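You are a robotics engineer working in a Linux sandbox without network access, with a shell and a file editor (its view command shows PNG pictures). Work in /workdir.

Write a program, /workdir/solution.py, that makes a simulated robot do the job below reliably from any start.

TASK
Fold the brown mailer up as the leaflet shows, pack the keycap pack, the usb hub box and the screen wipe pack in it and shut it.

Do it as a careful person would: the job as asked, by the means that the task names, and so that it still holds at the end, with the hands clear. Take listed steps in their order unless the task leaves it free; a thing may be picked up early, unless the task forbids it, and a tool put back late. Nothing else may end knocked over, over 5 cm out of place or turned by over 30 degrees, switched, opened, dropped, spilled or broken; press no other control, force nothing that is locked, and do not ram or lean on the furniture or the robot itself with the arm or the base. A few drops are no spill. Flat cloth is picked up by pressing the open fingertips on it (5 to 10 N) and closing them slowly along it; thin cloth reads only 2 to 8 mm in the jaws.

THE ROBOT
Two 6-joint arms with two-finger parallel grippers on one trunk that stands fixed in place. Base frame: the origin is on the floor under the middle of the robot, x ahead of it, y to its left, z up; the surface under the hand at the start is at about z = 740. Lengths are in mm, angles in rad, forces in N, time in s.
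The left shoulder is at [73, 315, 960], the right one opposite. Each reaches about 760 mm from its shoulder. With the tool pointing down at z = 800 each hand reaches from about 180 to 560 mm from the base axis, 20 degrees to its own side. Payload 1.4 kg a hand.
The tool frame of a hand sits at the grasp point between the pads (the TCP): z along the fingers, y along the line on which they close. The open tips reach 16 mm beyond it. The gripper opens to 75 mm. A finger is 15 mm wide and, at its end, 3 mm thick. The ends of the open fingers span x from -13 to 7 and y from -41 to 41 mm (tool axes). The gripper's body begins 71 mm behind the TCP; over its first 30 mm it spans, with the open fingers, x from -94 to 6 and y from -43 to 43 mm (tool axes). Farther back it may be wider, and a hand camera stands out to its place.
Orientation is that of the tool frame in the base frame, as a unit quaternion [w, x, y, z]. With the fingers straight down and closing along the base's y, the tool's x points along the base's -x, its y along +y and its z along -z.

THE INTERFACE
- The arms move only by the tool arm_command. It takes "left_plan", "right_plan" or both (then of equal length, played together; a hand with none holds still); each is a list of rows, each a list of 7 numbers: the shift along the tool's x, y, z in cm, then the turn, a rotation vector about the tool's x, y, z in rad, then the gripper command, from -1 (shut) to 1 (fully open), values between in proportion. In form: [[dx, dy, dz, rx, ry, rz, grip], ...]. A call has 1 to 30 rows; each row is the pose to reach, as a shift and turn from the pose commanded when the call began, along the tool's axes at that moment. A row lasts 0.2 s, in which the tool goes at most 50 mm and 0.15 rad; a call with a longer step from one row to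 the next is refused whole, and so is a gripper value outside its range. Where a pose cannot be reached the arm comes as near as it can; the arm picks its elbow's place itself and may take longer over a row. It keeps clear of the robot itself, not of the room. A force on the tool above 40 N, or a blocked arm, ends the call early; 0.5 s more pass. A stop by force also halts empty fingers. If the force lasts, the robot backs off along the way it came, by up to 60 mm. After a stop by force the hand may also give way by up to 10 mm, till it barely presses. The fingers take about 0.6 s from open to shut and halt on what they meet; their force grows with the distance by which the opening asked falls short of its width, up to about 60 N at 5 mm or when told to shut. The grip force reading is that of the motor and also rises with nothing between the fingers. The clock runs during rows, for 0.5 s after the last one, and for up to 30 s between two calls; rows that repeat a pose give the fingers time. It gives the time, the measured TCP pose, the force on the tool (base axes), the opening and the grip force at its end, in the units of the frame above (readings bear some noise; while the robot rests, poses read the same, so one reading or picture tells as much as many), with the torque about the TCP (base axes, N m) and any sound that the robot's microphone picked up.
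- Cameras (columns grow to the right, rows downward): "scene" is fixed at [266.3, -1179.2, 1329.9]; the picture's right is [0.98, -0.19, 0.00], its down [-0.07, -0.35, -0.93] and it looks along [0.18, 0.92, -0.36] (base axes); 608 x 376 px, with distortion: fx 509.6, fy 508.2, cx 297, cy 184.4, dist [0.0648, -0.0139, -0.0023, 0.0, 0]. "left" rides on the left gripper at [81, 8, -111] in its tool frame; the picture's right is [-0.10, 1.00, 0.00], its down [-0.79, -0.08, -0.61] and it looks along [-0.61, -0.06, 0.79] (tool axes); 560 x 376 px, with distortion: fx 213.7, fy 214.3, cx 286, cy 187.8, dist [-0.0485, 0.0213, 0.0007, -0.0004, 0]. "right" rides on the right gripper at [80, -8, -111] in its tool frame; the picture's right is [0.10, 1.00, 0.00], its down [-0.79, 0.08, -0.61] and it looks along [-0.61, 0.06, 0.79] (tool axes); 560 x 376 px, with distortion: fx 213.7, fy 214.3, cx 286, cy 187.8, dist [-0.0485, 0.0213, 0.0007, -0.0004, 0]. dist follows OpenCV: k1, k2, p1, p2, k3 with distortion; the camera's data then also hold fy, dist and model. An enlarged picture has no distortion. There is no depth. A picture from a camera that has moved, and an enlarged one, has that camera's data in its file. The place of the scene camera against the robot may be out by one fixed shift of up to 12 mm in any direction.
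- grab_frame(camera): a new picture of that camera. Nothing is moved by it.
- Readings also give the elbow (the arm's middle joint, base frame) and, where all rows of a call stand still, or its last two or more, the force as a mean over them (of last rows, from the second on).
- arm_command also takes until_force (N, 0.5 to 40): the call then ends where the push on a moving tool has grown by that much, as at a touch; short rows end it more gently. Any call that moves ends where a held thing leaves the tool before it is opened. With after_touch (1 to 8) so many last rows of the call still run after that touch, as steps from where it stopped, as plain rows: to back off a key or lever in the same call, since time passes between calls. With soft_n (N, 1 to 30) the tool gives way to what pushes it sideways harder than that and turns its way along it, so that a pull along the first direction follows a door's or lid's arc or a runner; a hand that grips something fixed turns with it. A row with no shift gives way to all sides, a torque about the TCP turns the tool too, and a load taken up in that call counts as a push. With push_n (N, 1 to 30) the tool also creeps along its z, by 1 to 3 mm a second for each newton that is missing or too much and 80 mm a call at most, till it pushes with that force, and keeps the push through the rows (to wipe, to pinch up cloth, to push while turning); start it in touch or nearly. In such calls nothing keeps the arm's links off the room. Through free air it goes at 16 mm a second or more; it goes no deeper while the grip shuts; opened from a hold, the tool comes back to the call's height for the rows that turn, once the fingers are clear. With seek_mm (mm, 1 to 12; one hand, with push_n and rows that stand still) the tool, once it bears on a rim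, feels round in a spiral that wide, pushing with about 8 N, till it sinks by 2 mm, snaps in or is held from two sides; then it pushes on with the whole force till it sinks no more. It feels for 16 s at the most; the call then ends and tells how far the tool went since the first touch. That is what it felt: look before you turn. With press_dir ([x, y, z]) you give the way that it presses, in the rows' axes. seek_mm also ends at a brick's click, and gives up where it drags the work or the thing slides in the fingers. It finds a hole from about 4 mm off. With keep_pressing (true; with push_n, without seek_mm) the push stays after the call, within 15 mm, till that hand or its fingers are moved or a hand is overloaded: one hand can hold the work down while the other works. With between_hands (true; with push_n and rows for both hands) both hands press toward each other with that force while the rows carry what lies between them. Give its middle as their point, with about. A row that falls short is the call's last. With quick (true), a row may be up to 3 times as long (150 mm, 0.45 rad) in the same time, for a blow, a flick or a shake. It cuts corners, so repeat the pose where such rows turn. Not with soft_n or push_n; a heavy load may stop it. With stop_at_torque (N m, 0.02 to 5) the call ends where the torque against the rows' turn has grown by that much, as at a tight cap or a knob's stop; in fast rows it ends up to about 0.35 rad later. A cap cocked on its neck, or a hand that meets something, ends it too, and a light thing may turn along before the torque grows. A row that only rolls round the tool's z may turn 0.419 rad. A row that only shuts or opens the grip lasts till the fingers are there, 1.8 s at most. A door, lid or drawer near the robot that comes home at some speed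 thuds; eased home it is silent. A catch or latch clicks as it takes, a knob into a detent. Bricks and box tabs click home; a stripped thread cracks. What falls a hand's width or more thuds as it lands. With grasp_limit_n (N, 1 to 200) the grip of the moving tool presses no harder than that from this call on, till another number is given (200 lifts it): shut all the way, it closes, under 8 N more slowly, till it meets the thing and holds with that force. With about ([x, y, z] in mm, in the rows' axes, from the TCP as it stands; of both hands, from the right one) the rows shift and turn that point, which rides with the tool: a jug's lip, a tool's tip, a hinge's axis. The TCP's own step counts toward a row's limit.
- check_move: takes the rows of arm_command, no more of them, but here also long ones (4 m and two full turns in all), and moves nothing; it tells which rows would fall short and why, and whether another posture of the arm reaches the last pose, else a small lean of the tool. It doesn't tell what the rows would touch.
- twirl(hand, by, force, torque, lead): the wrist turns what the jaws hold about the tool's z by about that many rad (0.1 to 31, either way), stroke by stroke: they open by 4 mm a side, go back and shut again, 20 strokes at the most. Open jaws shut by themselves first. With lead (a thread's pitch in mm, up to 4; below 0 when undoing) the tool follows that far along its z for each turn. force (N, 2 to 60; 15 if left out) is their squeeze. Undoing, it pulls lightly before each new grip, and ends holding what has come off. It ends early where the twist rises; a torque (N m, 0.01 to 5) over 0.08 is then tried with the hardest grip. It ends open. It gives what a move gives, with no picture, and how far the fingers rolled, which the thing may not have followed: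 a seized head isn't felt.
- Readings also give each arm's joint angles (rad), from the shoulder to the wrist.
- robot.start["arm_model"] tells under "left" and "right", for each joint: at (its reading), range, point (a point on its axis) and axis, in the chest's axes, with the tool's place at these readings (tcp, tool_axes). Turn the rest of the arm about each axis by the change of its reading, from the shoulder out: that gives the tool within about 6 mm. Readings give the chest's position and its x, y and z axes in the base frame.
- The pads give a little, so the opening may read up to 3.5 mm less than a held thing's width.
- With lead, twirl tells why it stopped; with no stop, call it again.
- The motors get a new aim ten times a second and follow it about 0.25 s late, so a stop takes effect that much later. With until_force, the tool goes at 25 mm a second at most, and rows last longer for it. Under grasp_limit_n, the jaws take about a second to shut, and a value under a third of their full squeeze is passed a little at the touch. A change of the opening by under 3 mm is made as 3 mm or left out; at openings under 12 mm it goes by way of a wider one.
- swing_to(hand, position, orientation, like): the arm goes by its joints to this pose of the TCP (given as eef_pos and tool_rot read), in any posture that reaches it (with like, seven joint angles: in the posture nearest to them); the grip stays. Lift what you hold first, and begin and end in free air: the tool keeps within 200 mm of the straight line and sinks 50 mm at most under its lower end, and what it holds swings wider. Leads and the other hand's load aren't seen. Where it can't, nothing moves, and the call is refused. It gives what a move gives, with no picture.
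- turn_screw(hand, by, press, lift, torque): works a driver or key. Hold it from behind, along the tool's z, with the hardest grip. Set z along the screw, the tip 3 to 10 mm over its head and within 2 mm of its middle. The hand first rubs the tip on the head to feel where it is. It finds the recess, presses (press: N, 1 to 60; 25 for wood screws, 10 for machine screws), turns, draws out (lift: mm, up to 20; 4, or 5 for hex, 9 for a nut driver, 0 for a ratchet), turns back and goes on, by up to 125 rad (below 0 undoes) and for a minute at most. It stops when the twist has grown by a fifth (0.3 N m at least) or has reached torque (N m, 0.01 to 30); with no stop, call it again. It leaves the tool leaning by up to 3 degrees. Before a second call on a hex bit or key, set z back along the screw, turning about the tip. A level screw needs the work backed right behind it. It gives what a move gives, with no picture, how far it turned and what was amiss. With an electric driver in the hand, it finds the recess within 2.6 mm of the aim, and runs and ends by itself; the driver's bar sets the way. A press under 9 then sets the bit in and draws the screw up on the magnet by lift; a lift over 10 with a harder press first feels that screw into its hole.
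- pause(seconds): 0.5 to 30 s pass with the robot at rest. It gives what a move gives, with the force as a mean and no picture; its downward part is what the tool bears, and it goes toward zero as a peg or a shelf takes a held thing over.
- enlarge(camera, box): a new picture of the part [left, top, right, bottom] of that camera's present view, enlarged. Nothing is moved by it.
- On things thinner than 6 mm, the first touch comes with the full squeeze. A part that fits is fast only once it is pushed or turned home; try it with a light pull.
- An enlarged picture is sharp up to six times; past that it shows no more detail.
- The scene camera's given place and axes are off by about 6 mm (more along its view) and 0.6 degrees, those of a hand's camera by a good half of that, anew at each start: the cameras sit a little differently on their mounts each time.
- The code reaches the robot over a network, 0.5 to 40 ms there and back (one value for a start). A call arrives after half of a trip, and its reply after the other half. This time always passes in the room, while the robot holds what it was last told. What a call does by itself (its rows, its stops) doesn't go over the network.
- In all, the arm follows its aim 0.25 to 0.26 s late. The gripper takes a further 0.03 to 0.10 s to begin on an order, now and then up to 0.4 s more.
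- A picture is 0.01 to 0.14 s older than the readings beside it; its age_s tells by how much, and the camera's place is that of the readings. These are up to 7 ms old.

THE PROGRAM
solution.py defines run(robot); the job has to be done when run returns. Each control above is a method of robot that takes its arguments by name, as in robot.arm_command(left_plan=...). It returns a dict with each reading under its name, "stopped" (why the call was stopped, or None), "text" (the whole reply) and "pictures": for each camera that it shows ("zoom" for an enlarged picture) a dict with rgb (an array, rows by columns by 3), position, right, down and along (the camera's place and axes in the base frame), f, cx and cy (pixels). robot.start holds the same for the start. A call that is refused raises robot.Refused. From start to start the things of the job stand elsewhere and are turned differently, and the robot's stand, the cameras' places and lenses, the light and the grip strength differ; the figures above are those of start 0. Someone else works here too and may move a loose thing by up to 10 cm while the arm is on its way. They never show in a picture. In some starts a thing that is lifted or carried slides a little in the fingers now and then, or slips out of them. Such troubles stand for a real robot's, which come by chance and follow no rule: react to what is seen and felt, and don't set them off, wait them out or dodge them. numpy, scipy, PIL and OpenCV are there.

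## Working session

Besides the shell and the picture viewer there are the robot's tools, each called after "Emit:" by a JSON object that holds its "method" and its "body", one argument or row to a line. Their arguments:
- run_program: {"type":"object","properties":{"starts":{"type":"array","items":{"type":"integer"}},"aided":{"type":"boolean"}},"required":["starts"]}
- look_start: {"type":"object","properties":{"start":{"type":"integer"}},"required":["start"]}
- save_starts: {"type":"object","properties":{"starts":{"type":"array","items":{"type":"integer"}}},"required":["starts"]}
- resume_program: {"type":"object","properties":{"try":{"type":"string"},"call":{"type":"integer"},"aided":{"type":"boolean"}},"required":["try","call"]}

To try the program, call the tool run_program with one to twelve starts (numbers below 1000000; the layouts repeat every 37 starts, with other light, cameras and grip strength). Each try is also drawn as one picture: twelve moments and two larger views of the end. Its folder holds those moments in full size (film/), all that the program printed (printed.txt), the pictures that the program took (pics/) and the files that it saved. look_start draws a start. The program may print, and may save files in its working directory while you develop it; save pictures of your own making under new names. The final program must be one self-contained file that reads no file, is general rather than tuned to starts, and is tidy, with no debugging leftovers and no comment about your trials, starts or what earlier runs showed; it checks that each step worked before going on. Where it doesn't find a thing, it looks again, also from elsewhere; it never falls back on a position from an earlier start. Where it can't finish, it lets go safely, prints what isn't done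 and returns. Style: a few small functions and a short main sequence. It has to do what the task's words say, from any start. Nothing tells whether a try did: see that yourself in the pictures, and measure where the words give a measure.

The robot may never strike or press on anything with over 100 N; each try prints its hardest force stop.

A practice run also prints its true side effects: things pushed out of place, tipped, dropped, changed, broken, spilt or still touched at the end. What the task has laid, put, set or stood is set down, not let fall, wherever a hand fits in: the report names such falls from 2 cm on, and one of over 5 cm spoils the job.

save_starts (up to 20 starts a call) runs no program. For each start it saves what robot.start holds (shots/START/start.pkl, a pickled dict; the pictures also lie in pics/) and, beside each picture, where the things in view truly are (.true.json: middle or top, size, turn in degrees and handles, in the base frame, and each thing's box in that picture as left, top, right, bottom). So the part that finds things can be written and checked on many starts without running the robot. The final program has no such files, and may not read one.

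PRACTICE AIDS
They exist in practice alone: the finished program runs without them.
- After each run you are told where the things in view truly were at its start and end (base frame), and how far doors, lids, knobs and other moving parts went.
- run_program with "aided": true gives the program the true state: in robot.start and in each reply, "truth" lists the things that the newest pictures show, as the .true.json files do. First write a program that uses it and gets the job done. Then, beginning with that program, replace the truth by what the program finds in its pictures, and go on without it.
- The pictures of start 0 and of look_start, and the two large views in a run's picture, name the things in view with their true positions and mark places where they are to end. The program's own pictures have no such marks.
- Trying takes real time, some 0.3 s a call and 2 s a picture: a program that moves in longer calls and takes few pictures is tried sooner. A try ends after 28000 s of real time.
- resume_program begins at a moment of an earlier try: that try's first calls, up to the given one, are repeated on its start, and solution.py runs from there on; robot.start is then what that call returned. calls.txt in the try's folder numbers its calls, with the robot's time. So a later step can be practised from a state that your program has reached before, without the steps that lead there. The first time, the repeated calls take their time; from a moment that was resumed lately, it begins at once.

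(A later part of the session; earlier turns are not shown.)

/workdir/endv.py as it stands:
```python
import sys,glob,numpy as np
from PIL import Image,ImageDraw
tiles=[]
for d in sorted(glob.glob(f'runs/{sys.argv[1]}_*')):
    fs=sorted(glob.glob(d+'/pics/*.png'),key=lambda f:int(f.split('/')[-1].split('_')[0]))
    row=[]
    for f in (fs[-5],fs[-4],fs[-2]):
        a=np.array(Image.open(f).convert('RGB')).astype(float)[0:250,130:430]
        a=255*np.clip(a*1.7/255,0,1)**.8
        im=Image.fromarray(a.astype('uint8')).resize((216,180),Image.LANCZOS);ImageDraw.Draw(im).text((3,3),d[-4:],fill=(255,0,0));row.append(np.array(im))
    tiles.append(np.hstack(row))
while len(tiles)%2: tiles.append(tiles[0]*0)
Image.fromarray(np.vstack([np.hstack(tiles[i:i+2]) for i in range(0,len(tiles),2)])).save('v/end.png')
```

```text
truly, at the start (base frame, mm): brown mailer middle [302.0, 63.0, 741.0], turned -104.0 degrees; keycap pack middle [471.0, 281.0, 749.0], turned -146.0 degrees; brown mailer inside top [305.0, 62.0, 743.0], turned -104.0 degrees; usb hub box middle [298.0, 453.0, 749.0], turned -16.0 degrees; screen wipe pack middle [274.0, -289.0, 748.0], turned 171.0 degrees; brown mailer right outer wall middle [271.0, -58.0, 741.0], turned to -0.0 degrees (shut 90.0, open 0.0); brown mailer right wall top middle [262.0, -92.0, 741.0], turned to 0.0 degrees (shut 90.0, open 0.0); brown mailer left inner wall middle [349.0, 251.0, 741.0], turned to 0.0 degrees (shut 90.0, open 0.0); brown mailer right inner wall middle [254.0, -125.0, 741.0], turned to 0.0 degrees (shut 90.0, open 0.0); brown mailer right back ear middle [357.0, -70.0, 741.0], turned to 0.0 degrees (shut 90.0, open 0.0); brown mailer right front ear middle [189.0, -27.0, 741.0], turned to -0.0 degrees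 (shut 90.0, open 0.0); brown mailer left wall top middle [341.0, 218.0, 741.0], turned to 0.0 degrees (shut 90.0, open 0.0); brown mailer left outer wall middle [332.0, 184.0, 741.0], turned to -0.0 degrees (shut 90.0, open 0.0); brown mailer back wall middle [387.0, 41.0, 741.0], turned to -0.0 degrees (shut 90.0, open 0.0); brown mailer front wall middle [217.0, 85.0, 741.0], turned to 0.0 degrees (shut 90.0, open 0.0); brown mailer left front ear middle [246.0, 196.0, 741.0], turned to -0.0 degrees (shut 90.0, open 0.0)
truly, at the end (base frame, mm): brown mailer middle [403.0, 1.0, 741.0], turned -89.0 degrees; brown mailer right wall top middle [404.0, -89.0, 805.0], turned to 89.9 degrees (shut 90.0, open 0.0); brown mailer left wall top middle [402.0, 91.0, 805.0], turned to 89.7 degrees (shut 90.0, open 0.0); brown mailer right outer wall middle [404.0, -93.0, 773.0], turned to 89.6 degrees (shut 90.0, open 0.0); brown mailer left outer wall middle [402.0, 94.0, 773.0], turned to 89.6 degrees (shut 90.0, open 0.0); brown mailer right inner wall middle [404.0, -86.0, 774.0], turned to 89.5 degrees (shut 90.0, open 0.0); brown mailer right lid wing middle [406.0, -80.0, 779.0], turned to 92.1 degrees (shut 90.0, open 0.0); brown mailer left inner wall middle [402.0, 87.0, 774.0], turned to 89.7 degrees (shut 90.0, open 0.0); leaflet middle [661.0, -332.0, 873.0], turned -95.0 degrees; brown mailer lid middle [404.0, 1.0, 802.0], turned to 91.5 degrees (shut 90.0, open 0.0); brown mailer front wall middle [347.0, 0.0, 773.0], turned to 89.4 degrees (shut 90.0, open 0.0); brown mailer back wall middle [459.0, 2.0, 773.0], turned to 90.9 degrees (shut 90.0, open 0.0)
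truly, parts that move: brown mailer right outer wall turns from 90 (shut) to 0 (open) degrees: -0 at the start, -0.1 to 90.4 on the way, 89.6 at the end; brown mailer right wall top turns from 90 (shut) to 0 (open) degrees: 0 at the start, -0.3 to 90.7 on the way, 89.9 at the end; brown mailer left inner wall turns from 90 (shut) to 0 (open) degrees: 0 at the start, 0 to 104.6 on the way, 89.7 at the end; brown mailer right inner wall turns from 90 (shut) to 0 (open) degrees: 0 at the start, 0 to 107 on the way, 89.5 at the end; brown mailer right back ear turns from 90 (shut) to 0 (open) degrees: 0 at the start, -14.6 to 144.1 on the way, 89.5 at the end; brown mailer right front ear turns from 90 (shut) to 0 (open) degrees: -0 at the start, -11.7 to 143.6 on the way, 89.5 at the end; brown mailer left wall top turns from 90 (shut) to 0 (open) degrees: 0 at the start, 0 to 90.4 on the way, 89.7 at the end; brown mailer left outer wall turns from 90 (shut) to 0 (open) degrees: -0 at the start, -0 to 90.4 on the way, 89.6 at the end
The mailer is folded, packed and shut.

start 7434: the program ran to its end; ended at 1098 s after 609 calls; force stops 0; side effects: none; picture: runs/118_start7434/film.png
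truly, at the start (base frame, mm): brown mailer middle [484.0, 17.0, 741.0], turned -62.0 degrees; keycap pack middle [434.0, 484.0, 749.0], turned -12.0 degrees; brown mailer inside top [488.0, 19.0, 743.0], turned -62.0 degrees; usb hub box middle [556.0, 374.0, 749.0], turned -171.0 degrees; screen wipe pack middle [499.0, -349.0, 748.0], turned -117.0 degrees; headphones middle [400.0, 900.0, 1037.0], turned 80.0 degrees; brown mailer right front ear middle [463.0, -125.0, 741.0], turned to -0.0 degrees (shut 90.0, open 0.0); brown mailer right inner wall middle [577.0, -154.0, 741.0], turned to 0.0 degrees (shut 90.0, open 0.0); brown mailer left inner wall middle [392.0, 188.0, 741.0], turned to 0.0 degrees (shut 90.0, open 0.0)
truly, at the end (base frame, mm): brown mailer middle [390.0, 3.0, 741.0], turned -90.0 degrees; brown mailer left wall top middle [390.0, 93.0, 805.0], turned to 90.1 degrees (shut 90.0, open 0.0); brown mailer right wall top middle [391.0, -87.0, 805.0], turned to 89.3 degrees (shut 90.0, open 0.0); brown mailer left outer wall middle [390.0, 96.0, 773.0], turned to 89.6 degrees (shut 90.0, open 0.0); brown mailer right outer wall middle [391.0, -91.0, 773.0], turned to 89.6 degrees (shut 90.0, open 0.0); brown mailer right inner wall middle [391.0, -84.0, 774.0], turned to 90.0 degrees (shut 90.0, open 0.0); brown mailer right lid wing middle [392.0, -79.0, 779.0], turned to 89.5 degrees (shut 90.0, open 0.0); brown mailer lid middle [391.0, 3.0, 802.0], turned to 91.5 degrees (shut 90.0, open 0.0); brown mailer front wall middle [333.0, 2.0, 773.0], turned to 89.5 degrees (shut 90.0, open 0.0); brown mailer back wall middle [446.0, 3.0, 773.0], turned to 90.9 degrees (shut 90.0, open 0.0); leaflet middle [803.0, -269.0, 873.0], turned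 -84.0 degrees
truly, parts that move: brown mailer right front ear turns from 90 (shut) to 0 (open) degrees: -0 at the start, -14.4 to 145 on the way, 89.5 at the end; brown mailer right inner wall turns from 90 (shut) to 0 (open) degrees: 0 at the start, 0 to 110.1 on the way, 90 at the end; brown mailer left inner wall turns from 90 (shut) to 0 (open) degrees: 0 at the start, 0 to 105.8 on the way, 89.2 at the end; brown mailer left wall top turns from 90 (shut) to 0 (open) degrees: 0 at the start, 0 to 90.9 on the way, 90.1 at the end; brown mailer left outer wall turns from 90 (shut) to 0 (open) degrees: -0 at the start, -0 to 90.4 on the way, 89.6 at the end; brown mailer left front ear turns from 90 (shut) to 0 (open) degrees: -0 at the start, -14.4 to 143.5 on the way, 89.5 at the end; brown mailer left back ear turns from 90 (shut) to 0 (open) degrees: 0 at the start, -16.8 to 147.5 on the way, 89.5 at the end; brown mailer front wall turns from 90 (shut) to 0 (open) degrees: 0 at the start, 0 to 141.8 on the way, 89.5 at the end
The mailer is folded, packed and shut.

start 7435: the program ran to its end; ended at 1083 s after 601 calls; force stops 0; side effects: none; picture: runs/118_start7435/film.png
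truly, at the start (base frame, mm): brown mailer middle [470.0, -18.0, 741.0], turned -83.0 degrees; keycap pack middle [504.0, 336.0, 749.0], turned -79.0 degrees; brown mailer inside top [474.0, -18.0, 743.0], turned -83.0 degrees; usb hub box middle [655.0, 256.0, 749.0], turned 149.0 degrees; screen wipe pack middle [420.0, -410.0, 748.0], turned 85.0 degrees; brown mailer right front ear middle [398.0, -143.0, 741.0], turned to -0.0 degrees (shut 90.0, open 0.0); brown mailer left front ear middle [370.0, 86.0, 741.0], turned to -0.0 degrees (shut 90.0, open 0.0); brown mailer front wall middle [383.0, -29.0, 741.0], turned to 0.0 degrees (shut 90.0, open 0.0); brown mailer left wall top middle [451.0, 141.0, 741.0], turned to 0.0 degrees (shut 90.0, open 0.0); brown mailer left outer wall middle [455.0, 106.0, 741.0], turned to -0.0 degrees (shut 90.0, open 0.0); brown mailer left inner wall middle [447.0, 175.0, 741.0], turned to 0.0 degrees (shut 90.0, open 0.0); brown mailer right outer wall middle [485.0, -142.0, 741.0], turned to -0.0 degrees (shut 90.0, open 0.0); brown mailer right wall top middle [489.0, -177.0, 741.0], turned to 0.0 degrees (shut 90.0, open 0.0); brown mailer right inner wall middle [493.0, -211.0, 741.0], turned to 0.0 degrees (shut 90.0, open 0.0); brown mailer left back ear middle [542.0, 106.0, 741.0], turned to 0.0 degrees (shut 90.0, open 0.0); brown mailer right back ear middle [570.0, -122.0, 741.0], turned to 0.0 degrees (shut 90.0, open 0.0)
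truly, at the end (base frame, mm): brown mailer middle [392.0, 4.0, 741.0], turned -90.0 degrees; brown mailer left wall top middle [391.0, 94.0, 804.0], turned to 90.8 degrees (shut 90.0, open 0.0); brown mailer right wall top middle [392.0, -86.0, 805.0], turned to 89.8 degrees (shut 90.0, open 0.0); brown mailer left outer wall middle [391.0, 98.0, 773.0], turned to 89.6 degrees (shut 90.0, open 0.0); brown mailer right outer wall middle [392.0, -89.0, 773.0], turned to 89.6 degrees (shut 90.0, open 0.0); brown mailer left inner wall middle [391.0, 90.0, 773.0], turned to 88.6 degrees (shut 90.0, open 0.0); brown mailer left lid wing middle [392.0, 86.0, 779.0], turned to 91.3 degrees (shut 90.0, open 0.0); brown mailer right inner wall middle [392.0, -82.0, 774.0], turned to 89.6 degrees (shut 90.0, open 0.0); brown mailer right lid wing middle [393.0, -77.0, 779.0], turned to 91.5 degrees (shut 90.0, open 0.0); brown mailer lid middle [392.0, 4.0, 802.0], turned to 91.5 degrees (shut 90.0, open 0.0); brown mailer front wall middle [335.0, 4.0, 773.0], turned to 89.5 degrees (shut 90.0, open 0.0); brown mailer back wall middle [448.0, 5.0, 773.0], turned to 90.9 degrees (shut 90.0, open 0.0); leaflet middle [797.0, -354.0, 873.0], turned -89.0 degrees
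truly, parts that move: brown mailer right front ear turns from 90 (shut) to 0 (open) degrees: -0 at the start, -13.8 to 141.7 on the way, 89.5 at the end; brown mailer left front ear turns from 90 (shut) to 0 (open) degrees: -0 at the start, -13.8 to 142.4 on the way, 89.5 at the end; brown mailer front wall turns from 90 (shut) to 0 (open) degrees: 0 at the start, 0 to 141.6 on the way, 89.5 at the end; brown mailer left wall top turns from 90 (shut) to 0 (open) degrees: 0 at the start, 0 to 91.5 on the way, 90.8 at the end; brown mailer left outer wall turns from 90 (shut) to 0 (open) degrees: -0 at the start, -0 to 90.4 on the way, 89.6 at the end; brown mailer left inner wall turns from 90 (shut) to 0 (open) degrees: 0 at the start, 0 to 101.8 on the way, 88.6 at the end; brown mailer right outer wall turns from 90 (shut) to 0 (open) degrees: -0 at the start, -0.1 to 90.4 on the way, 89.6 at the end; brown mailer right wall top turns from 90 (shut) to 0 (open) degrees: 0 at the start, -0.3 to 90.7 on the way, 89.8 at the end
The mailer is folded, packed and shut.
```

```bash
cd /workdir; for d in runs/118_*; do echo "${d#runs/} retries at: $(grep swing_to $d/calls.txt | awk '{printf "%s(%ss) ",$1,$2}')"; done; python3 endv.py 118; cmp solution.py runs/118_start7435/solution.py && echo same
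```

```text
118_start7416 retries at: 
118_start7418 retries at: 
118_start7423 retries at: 
118_start7425 retries at: 
118_start7426 retries at: 130(229.3s) 132(230.7s) 
118_start7428 retries at: 127(187.4s) 130(195.3s) 
118_start7430 retries at: 
118_start7431 retries at: 
118_start7432 retries at: 
118_start7433 retries at: 
118_start7434 retries at: 
118_start7435 retries at: 
same
```

View /workdir/v/end.png

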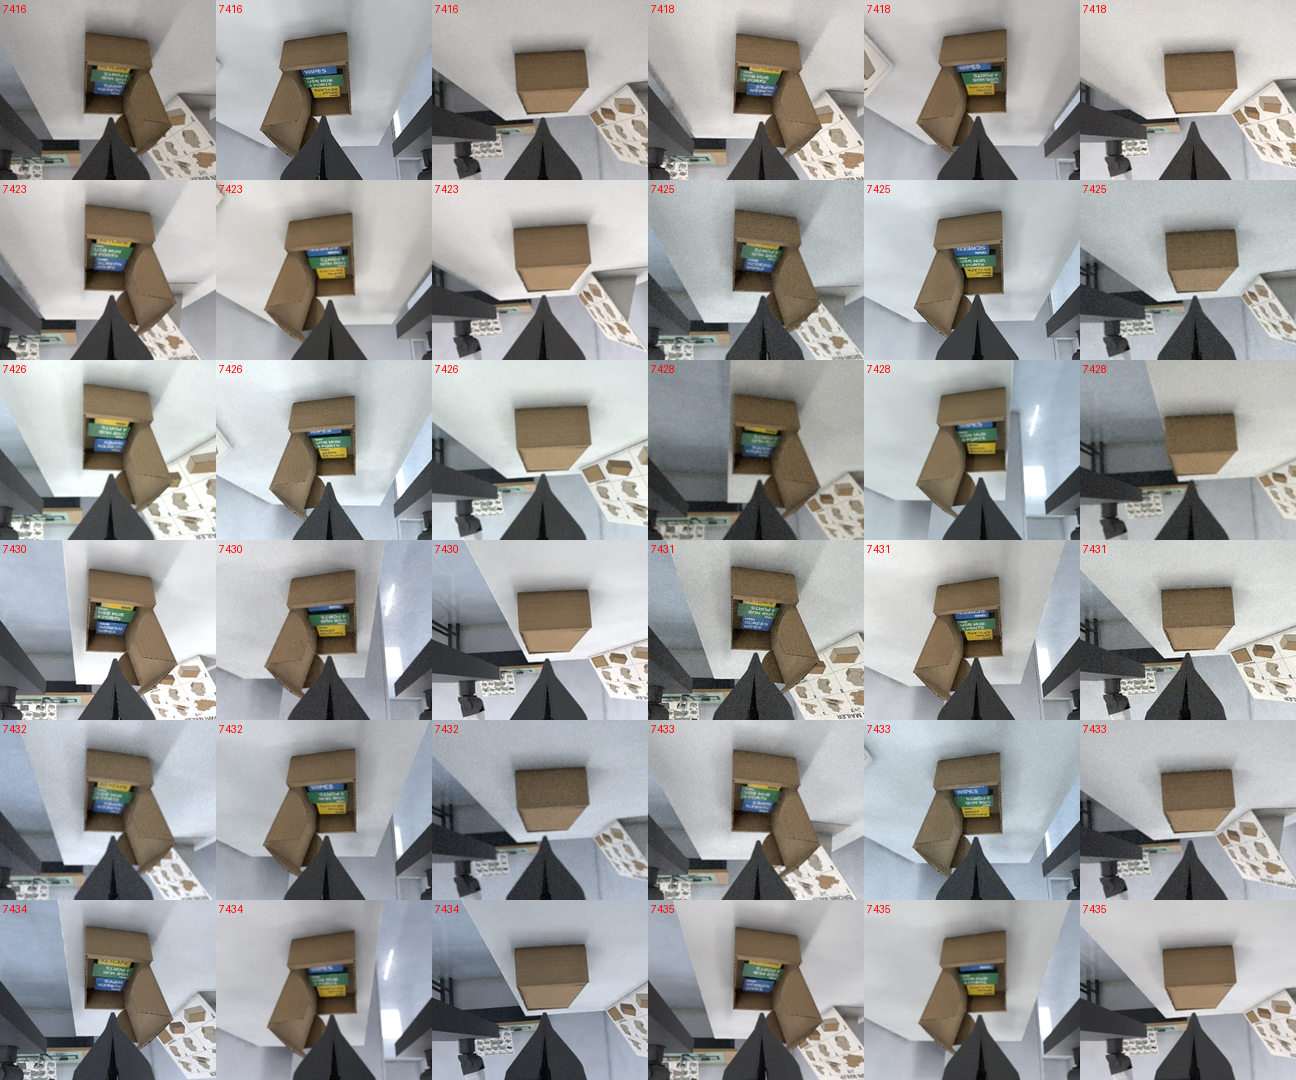

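```bash
cd /workdir && cmp solution.py old/final3.py && echo same && ls -d runs/118_* && for s in 7426 7428; do echo "=== $s"; cat runs/118_start$s/printed.txt | head -20; sed -n 85,145p runs/118_start$s/calls.txt | cut -c1-220; done
```

```text
same
runs/118_start7416
runs/118_start7418
runs/118_start7423
runs/118_start7425
runs/118_start7426
runs/118_start7428
runs/118_start7430
runs/118_start7431
runs/118_start7432
runs/118_start7433
runs/118_start7434
runs/118_start7435
=== 7426
The mailer is folded, packed and shut.
85 129.9 s arm_command
86 130.6 s arm_command
87 131.3 s arm_command
88 143.8 s pause
89 148.8 s arm_command
90 151.3 s arm_command
91 152.8 s pause
92 152.8 s grab_frame
93 155.6 s arm_command
94 157.7 s arm_command
95 159.2 s pause
96 159.2 s grab_frame
97 160.7 s pause
98 160.7 s grab_frame
99 163.1 s arm_command
100 164.2 s arm_command
101 165.0 s arm_command
102 171.6 s arm_command
103 173.3 s arm_command
104 175.2 s arm_command
105 177.3 s arm_command
106 178.8 s pause
107 178.8 s grab_frame
108 180.4 s pause
109 180.4 s grab_frame
110 182.9 s arm_command
111 184.0 s arm_command
112 184.9 s arm_command
113 186.5 s arm_command
114 187.6 s arm_command
115 189.1 s pause
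116 189.1 s grab_frame
117 191.7 s arm_command
118 198.3 s arm_command
119 199.6 s arm_command
120 204.1 s arm_command
121 205.8 s arm_command
122 214.3 s pause
123 217.1 s arm_command
124 221.2 s arm_command
125 223.7 s arm_command
126 226.0 s arm_command
127 227.5 s pause
128 227.5 s grab_frame
129 228.6 s arm_command
130 229.3 s swing_to
131 230.0 s arm_command
132 230.7 s swing_to
133 232.9 s arm_command
134 234.4 s pause
135 234.4 s grab_frame
136 236.0 s pause
137 236.0 s grab_frame
138 237.8 s pause
139 237.8 s grab_frame
140 239.3 s pause
141 239.3 s grab_frame
142 241.9 s arm_command
143 243.0 s arm_command
144 243.9 s arm_command
145 245.4 s arm_command
=== 7428
The mailer is folded, packed and shut.
85 109.2 s arm_command
86 111.1 s arm_command
87 113.2 s pause
88 117.1 s arm_command
89 118.5 s arm_command
90 119.4 s arm_command
91 120.6 s arm_command
92 122.5 s arm_command
93 125.0 s arm_command
94 126.6 s pause
95 126.6 s grab_frame
96 128.2 s pause
97 128.2 s grab_frame
98 130.5 s arm_command
99 131.7 s arm_command
100 132.4 s arm_command
101 136.8 s arm_command
102 138.7 s arm_command
103 140.9 s arm_command
104 142.4 s pause
105 142.4 s grab_frame
106 144.0 s pause
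107 144.0 s grab_frame
108 146.3 s arm_command
109 147.5 s arm_command
110 148.6 s arm_command
111 150.2 s arm_command
112 151.3 s arm_command
113 152.8 s pause
114 152.8 s grab_frame
115 155.9 s arm_command
116 158.4 s arm_command
117 159.9 s arm_command
118 161.4 s arm_command
119 168.0 s arm_command
120 168.9 s arm_command
121 177.5 s pause
122 181.4 s arm_command
123 184.2 s arm_command
124 185.7 s pause
125 185.7 s grab_frame
126 186.7 s arm_command
127 187.4 s swing_to
128 193.8 s arm_command
129 194.6 s arm_command
130 195.3 s swing_to
131 197.3 s arm_command
132 198.8 s pause
133 198.8 s grab_frame
134 200.4 s pause
135 200.4 s grab_frame
136 202.1 s pause
137 202.2 s grab_frame
138 203.7 s pause
139 203.7 s grab_frame
140 206.1 s arm_command
141 207.2 s arm_command
142 208.2 s arm_command
143 209.7 s arm_command
144 210.8 s arm_command
145 212.4 s pause
```

```bash
cd /workdir && wc -l solution.py && grep -n "^def \|^class \|    def " solution.py && grep -n "swing" solution.py
```

```text
1525 solution.py
23:class Trouble(Exception):
29:def sin(degrees):
33:def cos(degrees):
37:def rotation(vector):
41:def rotvec(matrix):
45:def about_z(degrees):
49:def unit(v):
79:def chain(side, q):
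90:def solve_joints(side, p, R):
105:def joint_room(q):
110:def statics(side, q):
121:def error_terms(side, q, drive):
133:def attitude(side, yaw, pitch, roll, tilt=0):
139:class Aim:
142:    def __init__(self, tip, axes, width=0.0, push=(0, 0, 0), twist=(0, 0, 0)):
146:    def but(self, shift=(0, 0, 0), width=None, push=(0, 0, 0)):
149:    def toward(self, other, share):
155:    def way_to(self, other):
158:    def camera(self):
161:    def rows_to(self, other, step):
166:class Arm:
169:    def __init__(self, side, reading):
175:    def read(self, reading):
181:    def restart(self, command, width):
185:    def present_terms(self):
189:    def pose(self):
194:    def tip(self):
198:    def joints(self, aim, drive=0):
206:    def reaches(self, *aims):
213:    def bearing(self, point):
217:    def eased(self, aim):
225:    def advance(self, aim):
235:    def rows(self, commands):
246:class Body:
249:    def __init__(self, robot, arms):
252:    def take(self, reply):
257:    def wait(self, seconds):
260:    def go(self, ways, step=8, **options):
269:    def travel(self, ways):
277:    def follow(self, ways, step=6, most=12, repeats=0):
288:    def play(self, commands, options):
314:def mirrored(half):
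319:def die_cut():
348:class Thing:
351:    def __init__(self, x=0.0, y=0.0, turn=0.0):
354:    def put(self, x, y, turn):
357:    def moved(self, place, **changes):
363:    def world(self, point):
366:    def local(self, point):
370:class Pack(Thing):
375:    def __init__(self, name, colour, *size):
379:    def faces(self):
383:class Mailer(Thing):
387:    def __init__(self, *place):
391:    def frames(self):
400:    def faces(self):
405:def folded(panel, point, *angles):
418:def grown(mask, size):
422:def shrunk(mask, size):
426:class View:
429:    def __init__(self, picture):
440:    def sort_colours(self, rgb):
458:    def card(self):
464:    def project(self, points):
468:    def sample(self, image, frame, us, vs, z, outside=0.0):
473:    def silhouette(self, faces):
486:class Fit:
489:    def __init__(self, views, colour, model, expected, spreads):
495:    def misfit(self, x, coarse):
504:    def scan(self, index, values):
511:    def refine(self, levels):
521:    def agreement(self):
532:def locate(thing, views):
554:def fit_mailer(mailer, views, creases):
576:def is_packed(pack, mailer, view):
582:def far_edge(pack, mailer, view, side):
591:def table_edge(views, farthest):
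600:def fit_mount(view, grey, p, R, width):
608:    def pixels(nudge, where=points):
612:    def misfit(nudge):
623:def steepest_rise(image, pixels, ways, reach):
643:class Hand(Arm):
646:    def __init__(self, job, side, reading):
651:    def other(self):
654:    def at(self, point, angles, width=0, push=(0, 0, 0), finger=0, frame=None):
661:    def above(self, aim, height):
666:    def go(self, *aims, step=8, **options):
669:    def travel(self, *aims):
672:    def follow(self, *aims, **options):
675:    def check_free(self):
679:    def rest(self):
682:    def look(self, *creases, place=LOOKOUT):
685:    def view(self):
695:    def lean_wall(self, angle, moves=3):
704:    def holding(self, point, angles, push, opening=0, width=0, aside=0):
729:class Job(Body):
732:    def __init__(self, robot):
738:    def hand(self, side):
741:    def search(self, *things):
755:    def look(self, *creases, hands=(), place=LOOKOUT):
768:class Sighting:
772:    def __init__(self, hand, blank):
783:    def misfit(self, blank):
790:def calibrate(job, sightings):
792:    def misfit(x):
801:def survey(job):
822:def slide(job, thing, goal, presses):
824:    def aim(point, axes, share, lift=0, force=0, drag=0.0):
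829:    def ways(*stages):
839:def press_on_blank(hand, goal):
851:def place_mailer(job, goal):
869:def others(job, pack):
873:def grasps(hand, pack, pitches=PACKING_PITCHES):
887:def inspect(hand, pack, aim):
903:def draw_clear(hand, pack):
905:    def drawback(way):
922:def take(job, pack, pitches):
943:def release(hand, play):
951:def is_clear(job, pack, margin):
959:def free_spots(job, hand, pack):
970:def make_room(job, pack):
1001:def overfold(hand, crease, fold, least, first, most, place=LOOKOUT):
1017:def at_back(hand, angle, bend=1.0, inward=1.0, out=0):
1019:    def by_angle(*values):
1032:def arc_push(angle, inward, onward):
1037:def pry(hand, at_edge, inward, onward, top):
1052:def lift_back(hand):
1054:    def at_edge(angle, inward, onward, out, pitch=None):
1065:def push_back(hand, top):
1073:def fold_back(hand, top):
1083:def raise_back(job):
1095:def stand_back(job):
1103:def at_front(hand, angle, inward, onward, out, overlap):
1111:def tip_up(hand):
1113:    def on_wing(rise, pull=0.0):
1124:def fold_front(hand, top):
1126:    def at_wall(angle, inward=1, onward=1.0, out=0):
1138:def stand_front(job):
1152:def holding_front(hand):
1158:def holding_side(hand):
1163:def fold_ear(hand, name, end):
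1165:    def at_ear(angle, reach=37, z=None):
1177:def fold_ears(job, side):
1190:def lean_lid(hand):
1192:    def at_lid(lid, back, width=0, v=84, pull=0.0):
1204:def tip_sideways(hand):
1206:    def rolled(angle):
1218:def raise_side(hand):
1220:    def edge(angle):
1223:    def under_edge(angle, inward=1, onward=1, out=0):
1236:def roll_side(hand):
1238:    def aims(*path):
1251:def latch_side(hand):
1253:    def astride(z, width, force=0):
1258:    def press(force, width=15, then=15):
1274:def fold_side(job, side):
1294:def fold_tuck(job):
1296:    def at_flap(angle, lid, width=0, v=58):
1299:    def fold(top):
1313:def fold_wing(job, side):
1315:    def at_wing(angle, push=0.0, reach=43):
1319:    def squeeze(gap, behind=0, v=48):
1322:    def fold(top):
1338:def fold_flaps(job):
1354:def in_box(hand, v, z, back=0, pitch=33):
1360:def put_in(job, pack, first, last, hover):
1362:    def at_place(v, above, back=0):
1382:def draw_in(hand, pack, edge):
1397:def close_up(job):
1408:def lower_lid(hand):
1410:    def at_flap(lid, tuck, inward=0.0, along=0.0, reach=38, off=0):
1416:    def on_lid(lid, tilt, force):
1429:def shut(job):
1454:def let_go(job):
1477:def look_again(job):
1486:def attempt(job, step, *arguments):
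1499:def steps(job):
1514:def run(robot):
1471:            job.take(job.robot.swing_to(hand=hand.name, position=p.tolist(),
```

```bash
cd /workdir && sed -n 865,1100p solution.py && sed -n 1450,1525p solution.py
```

```text
BESIDE_BOX = 135  # how far to the side fingers and camera are clear of the folded box
PACKING_PITCHES = (33, 38, 27, 44)  # with which a hand gets in under the open lid


def others(job, pack):
    return [other for other in job.packs if other.name != pack.name]


def grasps(hand, pack, pitches=PACKING_PITCHES):
    """The pitches and turns at which the hand can take the pack, clear of the other things; the best first."""
    fingers = pack.world([(0, -40, 0), (0, 40, 0)])
    if any((abs(other.local(fingers)) < other.size / 2 + 12).all(1).any() for other in others(hand.job, pack)):
        return []
    found = []
    for pitch, turn in product(pitches, pack.place[2] + np.array([0, 180])):
        aim = hand.at((0, 0, 7), (0, pitch, 0), frame=Thing(*pack.place[:2], turn))
        by_box = pitches == PACKING_PITCHES and min(abs(y) for _, y, _ in (aim.camera(), *fingers)) < BESIDE_BOX
        if not by_box and hand.reaches(aim, aim.but((0, 0, 70))):
            found.append((pitch, turn))
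    return found


def inspect(hand, pack, aim):
    """Looks at the pack from an aim above it; tells whether it lies where it was thought to."""
    before = pack.place
    if np.linalg.norm(aim.camera() - hand.aim.camera()) > 90:
        high = hand.above(aim, 70)
        hand.travel(hand.above(hand.aim, max(0, high.tip[2] - hand.aim.tip[2])))
        if not hand.reaches(*hand.aim.way_to(high)):
            hand.rest()
        hand.travel(high)
    hand.travel(aim)
    if not locate(pack, [hand.view()]):
        hand.job.search(pack)
    pack.put(*pack.place[:2], before[2] + (pack.place[2] - before[2] + 90) % 180 - 90)
    return np.linalg.norm(pack.place - before) < 15


def draw_clear(hand, pack):
    """Slides a pack that cannot be taken where it lies toward the middle of the hand's reach and away from the others."""
    def drawback(way):
        gap = min(np.linalg.norm(pack.centre + way * share - other.centre) for other in others(job, pack) for share in (.5, 1))
        return np.linalg.norm(pack.centre + way - handy) + 4 * max(0, 110 - gap)
    job = hand.job
    handy = max(400, job.table_edge + 90), 340 * hand.side, TABLE
    ways = [about_z(turn) @ (80, 0, 0) for turn in range(0, 360, 20)]
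    way = min((way for way in ways if way[0] > min(0, job.table_edge + 70 - pack.place[0])), key=drawback)
    for tilt, yaw, pitch in product((0, -15, -30), (hand.bearing(pack.centre), 45, 90, -90), range(25, 60, 5)):
        aim = Aim(pack.world((0, 0, 70)), attitude(hand.side, yaw, pitch, 0, tilt))
        if abs(aim.camera()[1]) > BESIDE_BOX and hand.reaches(aim, aim.but((0, 0, -55) - .2 * way), aim.but(1.15 * way)):
            break
    else:
        raise Trouble(f"the {pack.name} is out of reach")
    if inspect(hand, pack, aim):
        slide(job, pack, pack.place + way, {hand: ((0, 0, pack.size[2] + 3), aim.axes)})


def take(job, pack, pitches):
    """Grips the pack across its width; gives the hand and its pitch."""
    for _ in range(10):
        hand = job.hand(pack.place[1])
        if not grasps(hand, pack, pitches):
            draw_clear(hand, pack)
            continue
        pitch, turn = grasps(hand, pack, pitches)[0]
        pack.put(*pack.place[:2], turn)
        if all(inspect(hand, pack, hand.at((0, 0, z), (0, pitch, 0), 75, frame=pack)) for z in (70, 32)):
            aim = hand.at((0, 0, GRIP_HEIGHT), (0, pitch, 0), 75, frame=pack)
            hand.follow(aim.but((0, 0, 15)), aim.but((0, 0, 5)), aim, most=6)
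            hand.go(*[aim.but(width=0)] * 7, grasp_limit_n=15)
            job.wait(1.5)
            if abs(hand.width - pack.size[1] + 1) > 4:
                break
            hand.load, hand.grasp = pack, aim
            return hand, pitch
    raise Trouble(f"the {pack.name} was not gripped")


def release(hand, play):
    """Opens the fingers by `play` more than the held pack is wide."""
    pack, hand.load = hand.load, None
    if hand.width < pack.size[1] - 6:
        raise Trouble(f"the {pack.name} slipped")
    hand.go(*[hand.aim.but(width=pack.size[1] + play)] * 3, grasp_limit_n=200)


def is_clear(job, pack, margin):
    """Whether the pack lies clear of all that the mailer and the fingers sweep while it is slid and folded."""
    places = [*np.linspace(job.mailer.place, job.first_site, 5), *np.linspace(job.first_site, job.site, 5)]
    swept = [face for place in places for face in Mailer(*place).faces()]
    swept += [Thing(*job.first_site).world((275, 120, 0)), *Thing(*job.site).world([(0, 275, 0), (0, -275, 0)])]
    return np.linalg.norm(np.vstack(swept) - pack.centre, axis=1).min() > pack.size[0] / 2 + margin


def free_spots(job, hand, pack):
    """Places on the table, the nearest first, where the pack would be out of the way and easy to take."""
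    spots = [pack.moved((x, y, np.degrees(np.arctan2(y - 300 * hand.side, x - 60)) - hand.side * slant))
             for x in np.arange(max(280, job.table_edge + 55), 560, 20) for y in hand.side * np.arange(260, 560, 20)
             for slant in (10, 60) if abs(y - job.table_middle) < 500]
    for spot in sorted(spots, key=lambda spot: np.linalg.norm(spot.centre - pack.centre)):
        gap = min(np.linalg.norm(spot.centre - other.centre) for other in others(job, pack))
        if gap > 130 and is_clear(job, spot, 45) and len(grasps(hand, spot)) > 2:
            yield spot


def make_room(job, pack):
    """Sets the pack down elsewhere if it is in the way or lies badly for packing."""
    if is_clear(job, pack, 35) and len(grasps(job.hand(pack.place[1]), pack)) > 1:
        return
    hand, pitch = take(job, pack, (25, 33, 15, 42, 5, -5, -15, -25))
    lifted = hand.aim.but((0, 0, 30))
    for spot in free_spots(job, hand, pack):
        aim = hand.at((0, 0, GRIP_HEIGHT + 1), (0, pitch, 0), frame=spot)
        if hand.reaches(*lifted.way_to(aim)):
            hand.go(lifted, aim.but((0, 0, 30)), step=14)
            hand.follow(aim.but((0, 0, 8)), aim)
            pack.put(*spot.place)
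            break
    release(hand, 20)
    hand.travel(hand.above(hand.aim, 120))


# ------------------------------------------------------------------ folding

SPRING_BACK = .58  # the share of its deepest fold that a crease keeps, about
EARS = ("back ear", 1), ("front ear", -1)
DWELL = 12  # seconds for which a fold is held so that it sets
# v, z, roll, opening and push of the inner finger as it takes a side wall over and down
RAISE_PATH = (120, 100, 32, 75, -1, 0), (80, 104, 30, 75, -1, -.5)
ROLL_PATH = ((53, 90, 30, 75, -1, -1.5), (42, 70, 22, 66, 0, -2),
             (46, 45, 8, 54, 1, -1.5), (50, 25, 3, 48, 1, 0), (58, 15, 0, 40, 0, 0), (70, 15, 0, 27, 0, 0), (80, 16, 0, 16, 0, 0))
# angles of the lid and of its tuck flap, and the push on the flap and along it, as the lid comes down
SHUT_PATH = ((5, 90, 3.3, 0, 40), (16, 93, 3.3, .5), (27, 96, 3.3, .8), (38, 102, 3.3, 1.4), (49, 108, 3.3, 1.9),
             (57, 109, 3.3, 1.9), (63, 109, 3, 1.9), (69, 106, 2.5, 1.9))


def overfold(hand, crease, fold, least, first, most, place=LOOKOUT):
    """Folds a crease farther and farther past its place till it springs back to no less than `least`."""
    folds, top, hand.job.unsure = hand.job.mailer.folds, first, [crease]
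    for _ in range(4):
        if folds[crease] >= least:
            return
        fold(top)
        folds[crease] = SPRING_BACK * top
        hand.look(crease, place=place)
        if folds[crease] < .4 * top:
            break
        top = min(most, top * (least + 3) / folds[crease])
    if folds[crease] < least - 4:
        raise Trouble(f"the {crease} crease stays at {folds[crease]:.0f} degrees")


def at_back(hand, angle, bend=1.0, inward=1.0, out=0):
    """The open fingers astride the lid's wing, the far one behind it, as the back wall stands at this angle."""
    def by_angle(*values):
        return np.interp(angle, (10, 40, 80, 100, 125, 155), values)
    lean, along = by_angle(-2, 8, 20, 15, 5, 5), angle + 4 * bend
    slope, overlap = max(lean, angle + 7 * bend - 90), min(16, 70 * sin(min(hand.job.mailer.folds["back"], 90)) - 4)
    edge = folded(("wing", LEFT), (216.3 + out, 100 + .37 * out, 0), 4 * bend, 7 * bend, angle)
    edge += overlap * np.array([sin(slope), 0, -cos(slope)])
    point = edge + (folded("lid", (152, 79, -2), 7, angle) - edge) * by_angle(0, 0, 0, 0, 1, 1)
    inward, onward = by_angle(5, 3, 1.5, 1.5, 1, 0) * inward, by_angle(1.5, 1.5, 1.2, 1.2, 1.8, 4.5) * bend
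    du, dz = arc_push(along, inward, onward)
    return hand.at(point, (by_angle(62, 65, 85, 95, 107, 107), by_angle(36, 36, 42, 48, 56, 56), -lean), 70,
                   (du, -inward * by_angle(.37, .2, 0, 0, 0, 0), dz), 1)


def arc_push(angle, inward, onward):
    """Level and upward part of a push toward the hinge of a panel at this angle and around it."""
    return -inward * cos(angle) - onward * sin(angle), onward * cos(angle) - inward * sin(angle)


def pry(hand, at_edge, inward, onward, top):
    """Lifts a flat panel by a finger pad pressed on its edge, and holds it up so that it then stays off the table."""
    hand.travel(at_edge(0, 0, 0, 10).but((0, 0, 25)))
    hand.go(at_edge(0, 0, 0, 8), at_edge(0, 0, -3, 8), step=5)
    hand.trim[2] = (hand.tip() - hand.aim.tip)[2]
    hand.go(at_edge(0, 0, -.5, 8), at_edge(0, 2, -1, 0), *[at_edge(0, 4, -1, 0)] * 2, step=5)
    way = unit(hand.aim.push * (1, 1, 0))
    hand.trim += way * np.clip((hand.tip() - hand.aim.tip) @ way, 0, 8)
    hand.go(*[at_edge(0, *push, 0) for push in ((1.5, -4), (1.5, -4), (inward, -4), (inward, -2), (inward, 0))])
    hand.go(*[at_edge(angle, inward, onward * min(1, angle / 12), 0) for angle in np.linspace(2, top, 8)], step=4)
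    hand.job.wait(8)
    hand.go(at_edge(.75 * top, inward, onward, 0), at_edge(.55 * top, inward / 2, 0, 0), at_edge(.5 * top, 0, 0, 0),
            at_edge(.5 * top, 0, 0, 18), step=5)


def lift_back(hand):
    """Pries the lid, and the back wall with it, off the table by the edge of its wing."""
    def at_edge(angle, inward, onward, out, pitch=None):
        bend = min(.65 * angle, 10)
        edge = folded(("wing", LEFT), (216.3 + out, 100 + .37 * out, 0), .6 * bend, bend, angle) + (0, 0, 3)
        du, dz = arc_push(angle + bend / 2, inward, onward)
        return hand.at(edge, (66, pitch or least_pitch, 5, min(angle + bend, 32)), 66, (du, -.37 * inward, dz), 1)
    least_pitch = next((pitch for pitch in (26, 30, 34) if hand.reaches(at_edge(0, 0, 0, 10, pitch).but((0, 0, 25)))), 38)
    pry(hand, at_edge, 5, 1.2, 42)
    hand.job.mailer.folds["back"] = 18
    hand.look("back")


def push_back(hand, top):
    """Takes the lid's wing between the open fingers and pushes the back wall up to this angle."""
    rest = hand.job.mailer.folds["back"]
    hand.travel(at_back(hand, .88 * rest, 0, 0, 30).but((0, 0, 40 * cos(rest))))
    hand.go(at_back(hand, .88 * rest, 0, 0, 20), at_back(hand, .88 * rest, 0, 0), *[at_back(hand, rest, 0)] * 2,
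            *[at_back(hand, angle) for angle in np.linspace(rest + 10, top, 10)], step=9)


def fold_back(hand, top):
    """Folds the back wall to this angle, lets the crease set and eases it back."""
    push_back(hand, top)
    hand.follow(*[at_back(hand, top)] * 3, most=10)
    hand.job.wait(DWELL)
    hand.trim[:] = 0
    hand.go(*[at_back(hand, angle) for angle in np.linspace(top, .72 * top, 6)], at_back(hand, .6 * top, .3, 0),
            at_back(hand, .5 * top, 0, 0, 5), at_back(hand, .5 * top, 0, 0, 40), step=10)


def raise_back(job):
    """Raises the back wall half way, so that the lid is clear of the table."""
    hand, folds = job.hand(LEFT), job.mailer.folds
    place_mailer(job, job.first_site)
    with hand.other.holding((max(-5, 303 - job.mailer.place[0]), 35, 6), (90, 28, -12), (2, 0, -20)):
        if folds["back"] < 5:
            lift_back(hand)
        if folds["back"] < 5:
            raise Trouble("the lid did not come off the table")
        overfold(hand, "back", lambda top: fold_back(hand, top), 33, 72, 74)


def stand_back(job):
    """Folds the back wall till it stays upright."""
    hand = job.hand(LEFT)
    place_mailer(job, np.minimum(job.site, (job.mailer.place[0], 0, 0)))
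    with hand.other.holding((0, 178, 6), (90, 35, 0), (0, 0, -20), 70, 70):
        overfold(hand, "back", lambda top: fold_back(hand, top), 82, 149, 153)

TRIES = 6


def let_go(job):
    """Eases off and draws the hands out, the one that holds the mailer last; a pack is put back where it lay."""
    for hand in sorted(job.arms, key=lambda hand: hand is job.holder):
        pack, hand.load = hand.load, None
        hand.restart(hand.sent, hand.aim.width)
        carries, width = pack and hand.width > pack.size[1] - 6, min(75, hand.width + 20)
        aim = hand.aim.but(width=0 if carries else width)
        backs = [aim.but((0, 0, 70 - back) - back * aim.axes[:, 2]) for back in (55, 35, 15, 0) if hand is not job.holder]
        back = next(filter(hand.reaches, backs), aim.but((0, 0, 50)))
        with suppress(Trouble):
            if aim.tip[2] < TABLE + 190:
                hand.go(*[hand.aim] * 3, *[aim] * 3, back, hand.above(back, max(0, TABLE + 170 - back.tip[2])))
            if carries:
                hand.go(hand.grasp.but((0, 0, 100), 0), hand.grasp.but(width=0), *[hand.grasp] * 3, hand.above(hand.grasp, 120))
            hand.go(hand.aim, grasp_limit_n=200)
        p, R = chain(hand.side, hand.sent)[:2]
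        with suppress(job.robot.Refused):
            job.take(job.robot.swing_to(hand=hand.name, position=p.tolist(),
                                        orientation=np.roll(Rotation.from_matrix(R).as_quat(), 1).tolist()))
        hand.restart(hand.sent, hand.aim.width)
    job.holder = None


def look_again(job):
    """Looks at what was last worked on; a mailer that is not where it was is searched for."""
    try:
        job.look(*job.unsure)
    except Trouble:
        job.search(job.mailer)
        job.look(*job.unsure)


def attempt(job, step, *arguments):
    """Does a step; where it goes wrong, lets go, looks and begins it again."""
    for failures in range(TRIES):
        try:
            if failures and step is not survey:
                look_again(job)
            return step(job, *arguments)
        except (Trouble, job.robot.Refused):
            let_go(job)
            if failures == TRIES - 1:
                raise


def steps(job):
    """The job in order: what each step does, its function and its arguments."""
    return [("find the things", survey),
            *[("set the packs aside", make_room, pack) for pack in reversed(job.packs)],
            ("raise the lid", raise_back),
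            ("stand the front wall up", stand_front),
            ("stand the back wall up", stand_back),
            *[("fold the ears in", fold_ears, side) for side in (LEFT, RIGHT)],
            *[("roll the side walls in", fold_side, side) for side in (RIGHT, LEFT)],
            ("fold the lid's flaps", fold_flaps),
            *[(f"pack the {pack.name}", put_in, pack, *way) for pack, way in zip(job.packs, PACKING_WAYS)],
            ("close the packs up", close_up),
            ("shut the lid", shut)]


def run(robot):
    job = Job(robot)
    undone = steps(job)
    try:
        while undone:
            attempt(job, *undone[0][1:])
            undone.pop(0)
        print("The mailer is folded, packed and shut.")
    except (Trouble, robot.Refused) as trouble:
        print(f"Stopped, as {trouble}. Not done:", ", ".join(dict.fromkeys(name for name, *_ in undone)))
    with suppress(Trouble, robot.Refused):
        job.travel({hand: [hand.at(*REST, 75, frame=BENCH)] for hand in job.arms})
```

```bash
cd /workdir && for s in 7426 7428; do echo "== $s"; ls runs/118_start$s; ls runs/118_start$s/pics | grep png | head -60 | tr '\n' ' '; echo; done; cat mont.py; for d in runs/118_*; do echo $d $(grep -c swing_to $d/calls.txt) $(cat $d/printed.txt | tr '\n' ' '); done
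```

```text
== 7426
calls.txt
film
film.png
pics
printed.txt
solution.py
000_left.png 000_right.png 000_scene.png 003_left.png 006_right.png 009_left.png 012_right.png 015_left.png 018_right.png 021_left.png 024_right.png 027_left.png 030_right.png 033_left.png 036_right.png 039_left.png 042_right.png 045_left.png 048_right.png 054_left.png 057_left.png 074_left.png 076_right.png 085_left.png 100_left.png 114_left.png 118_left.png 120_right.png 131_left.png 133_right.png 141_left.png 156_right.png 163_left.png 165_right.png 167_left.png 170_right.png 177_left.png 190_right.png 198_right.png 209_right.png 213_left.png 215_right.png 223_left.png 236_left.png 240_right.png 251_left.png 286_left.png 289_left.png 299_right.png 335_right.png 339_left.png 348_right.png 359_right.png 372_right.png 395_right.png 406_left.png 417_left.png 437_right.png 447_left.png 457_left.png 
== 7428
calls.txt
film
film.png
pics
printed.txt
solution.py
000_left.png 000_right.png 000_scene.png 003_left.png 006_right.png 009_left.png 012_right.png 015_left.png 018_right.png 021_left.png 024_right.png 027_left.png 030_right.png 033_left.png 036_right.png 039_left.png 042_right.png 045_left.png 048_right.png 054_left.png 057_left.png 076_left.png 080_left.png 092_left.png 096_left.png 099_left.png 115_left.png 117_right.png 127_left.png 129_right.png 137_left.png 151_left.png 161_left.png 163_right.png 165_left.png 167_right.png 175_left.png 188_left.png 201_left.png 206_left.png 208_right.png 217_left.png 219_right.png 226_left.png 239_right.png 247_right.png 257_right.png 261_left.png 263_right.png 272_left.png 274_right.png 281_left.png 294_left.png 298_right.png 308_left.png 343_left.png 346_left.png 356_right.png 392_right.png 396_left.png 
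import sys,glob,numpy as np
from PIL import Image,ImageDraw
def mont(files,out,cols=3,gain=1.5,scale=1):
    ims=[]
    for f in files:
        im=Image.open(f).convert('RGB');a=np.array(im).astype(float)
        a=255*np.clip(a*gain/255,0,1)**0.8
        c=Image.new('RGB',(608,378));c.paste(Image.fromarray(a.astype('uint8')));ImageDraw.Draw(c).text((3,3),f.split('/')[-1],fill=(255,255,0))
        ims.append(np.array(c))
    while len(ims)%cols: ims.append(ims[0]*0)
    im=Image.fromarray(np.vstack([np.hstack(ims[i:i+cols]) for i in range(0,len(ims),cols)]))
    if scale!=1: im=im.resize((int(im.width*scale),int(im.height*scale)),Image.LANCZOS)
    im.save(out)
if __name__=='__main__':
    run=sorted(glob.glob('runs/*'))[-1] if sys.argv[1]=='-' else glob.glob('runs/%03d_*'%int(sys.argv[1]))[0]
    fs=[f for f in sorted(glob.glob(run+'/pics/*.png')) if '/000_' not in f]
    sel=eval('fs'+sys.argv[2]) if len(sys.argv)>2 else fs
    print(run,len(fs),len(sel))
    mont(sel,'v/m.png',cols=int(sys.argv[3]) if len(sys.argv)>3 else 3,scale=float(sys.argv[4]) if len(sys.argv)>4 else 1)
runs/118_start7416 0 The mailer is folded, packed and shut.
runs/118_start7418 0 The mailer is folded, packed and shut.
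runs/118_start7423 0 The mailer is folded, packed and shut.
runs/118_start7425 0 The mailer is folded, packed and shut.
runs/118_start7426 2 The mailer is folded, packed and shut.
runs/118_start7428 2 The mailer is folded, packed and shut.
runs/118_start7430 0 The mailer is folded, packed and shut.
runs/118_start7431 0 The mailer is folded, packed and shut.
runs/118_start7432 0 The mailer is folded, packed and shut.
runs/118_start7433 0 The mailer is folded, packed and shut.
runs/118_start7434 0 The mailer is folded, packed and shut.
runs/118_start7435 0 The mailer is folded, packed and shut.
```

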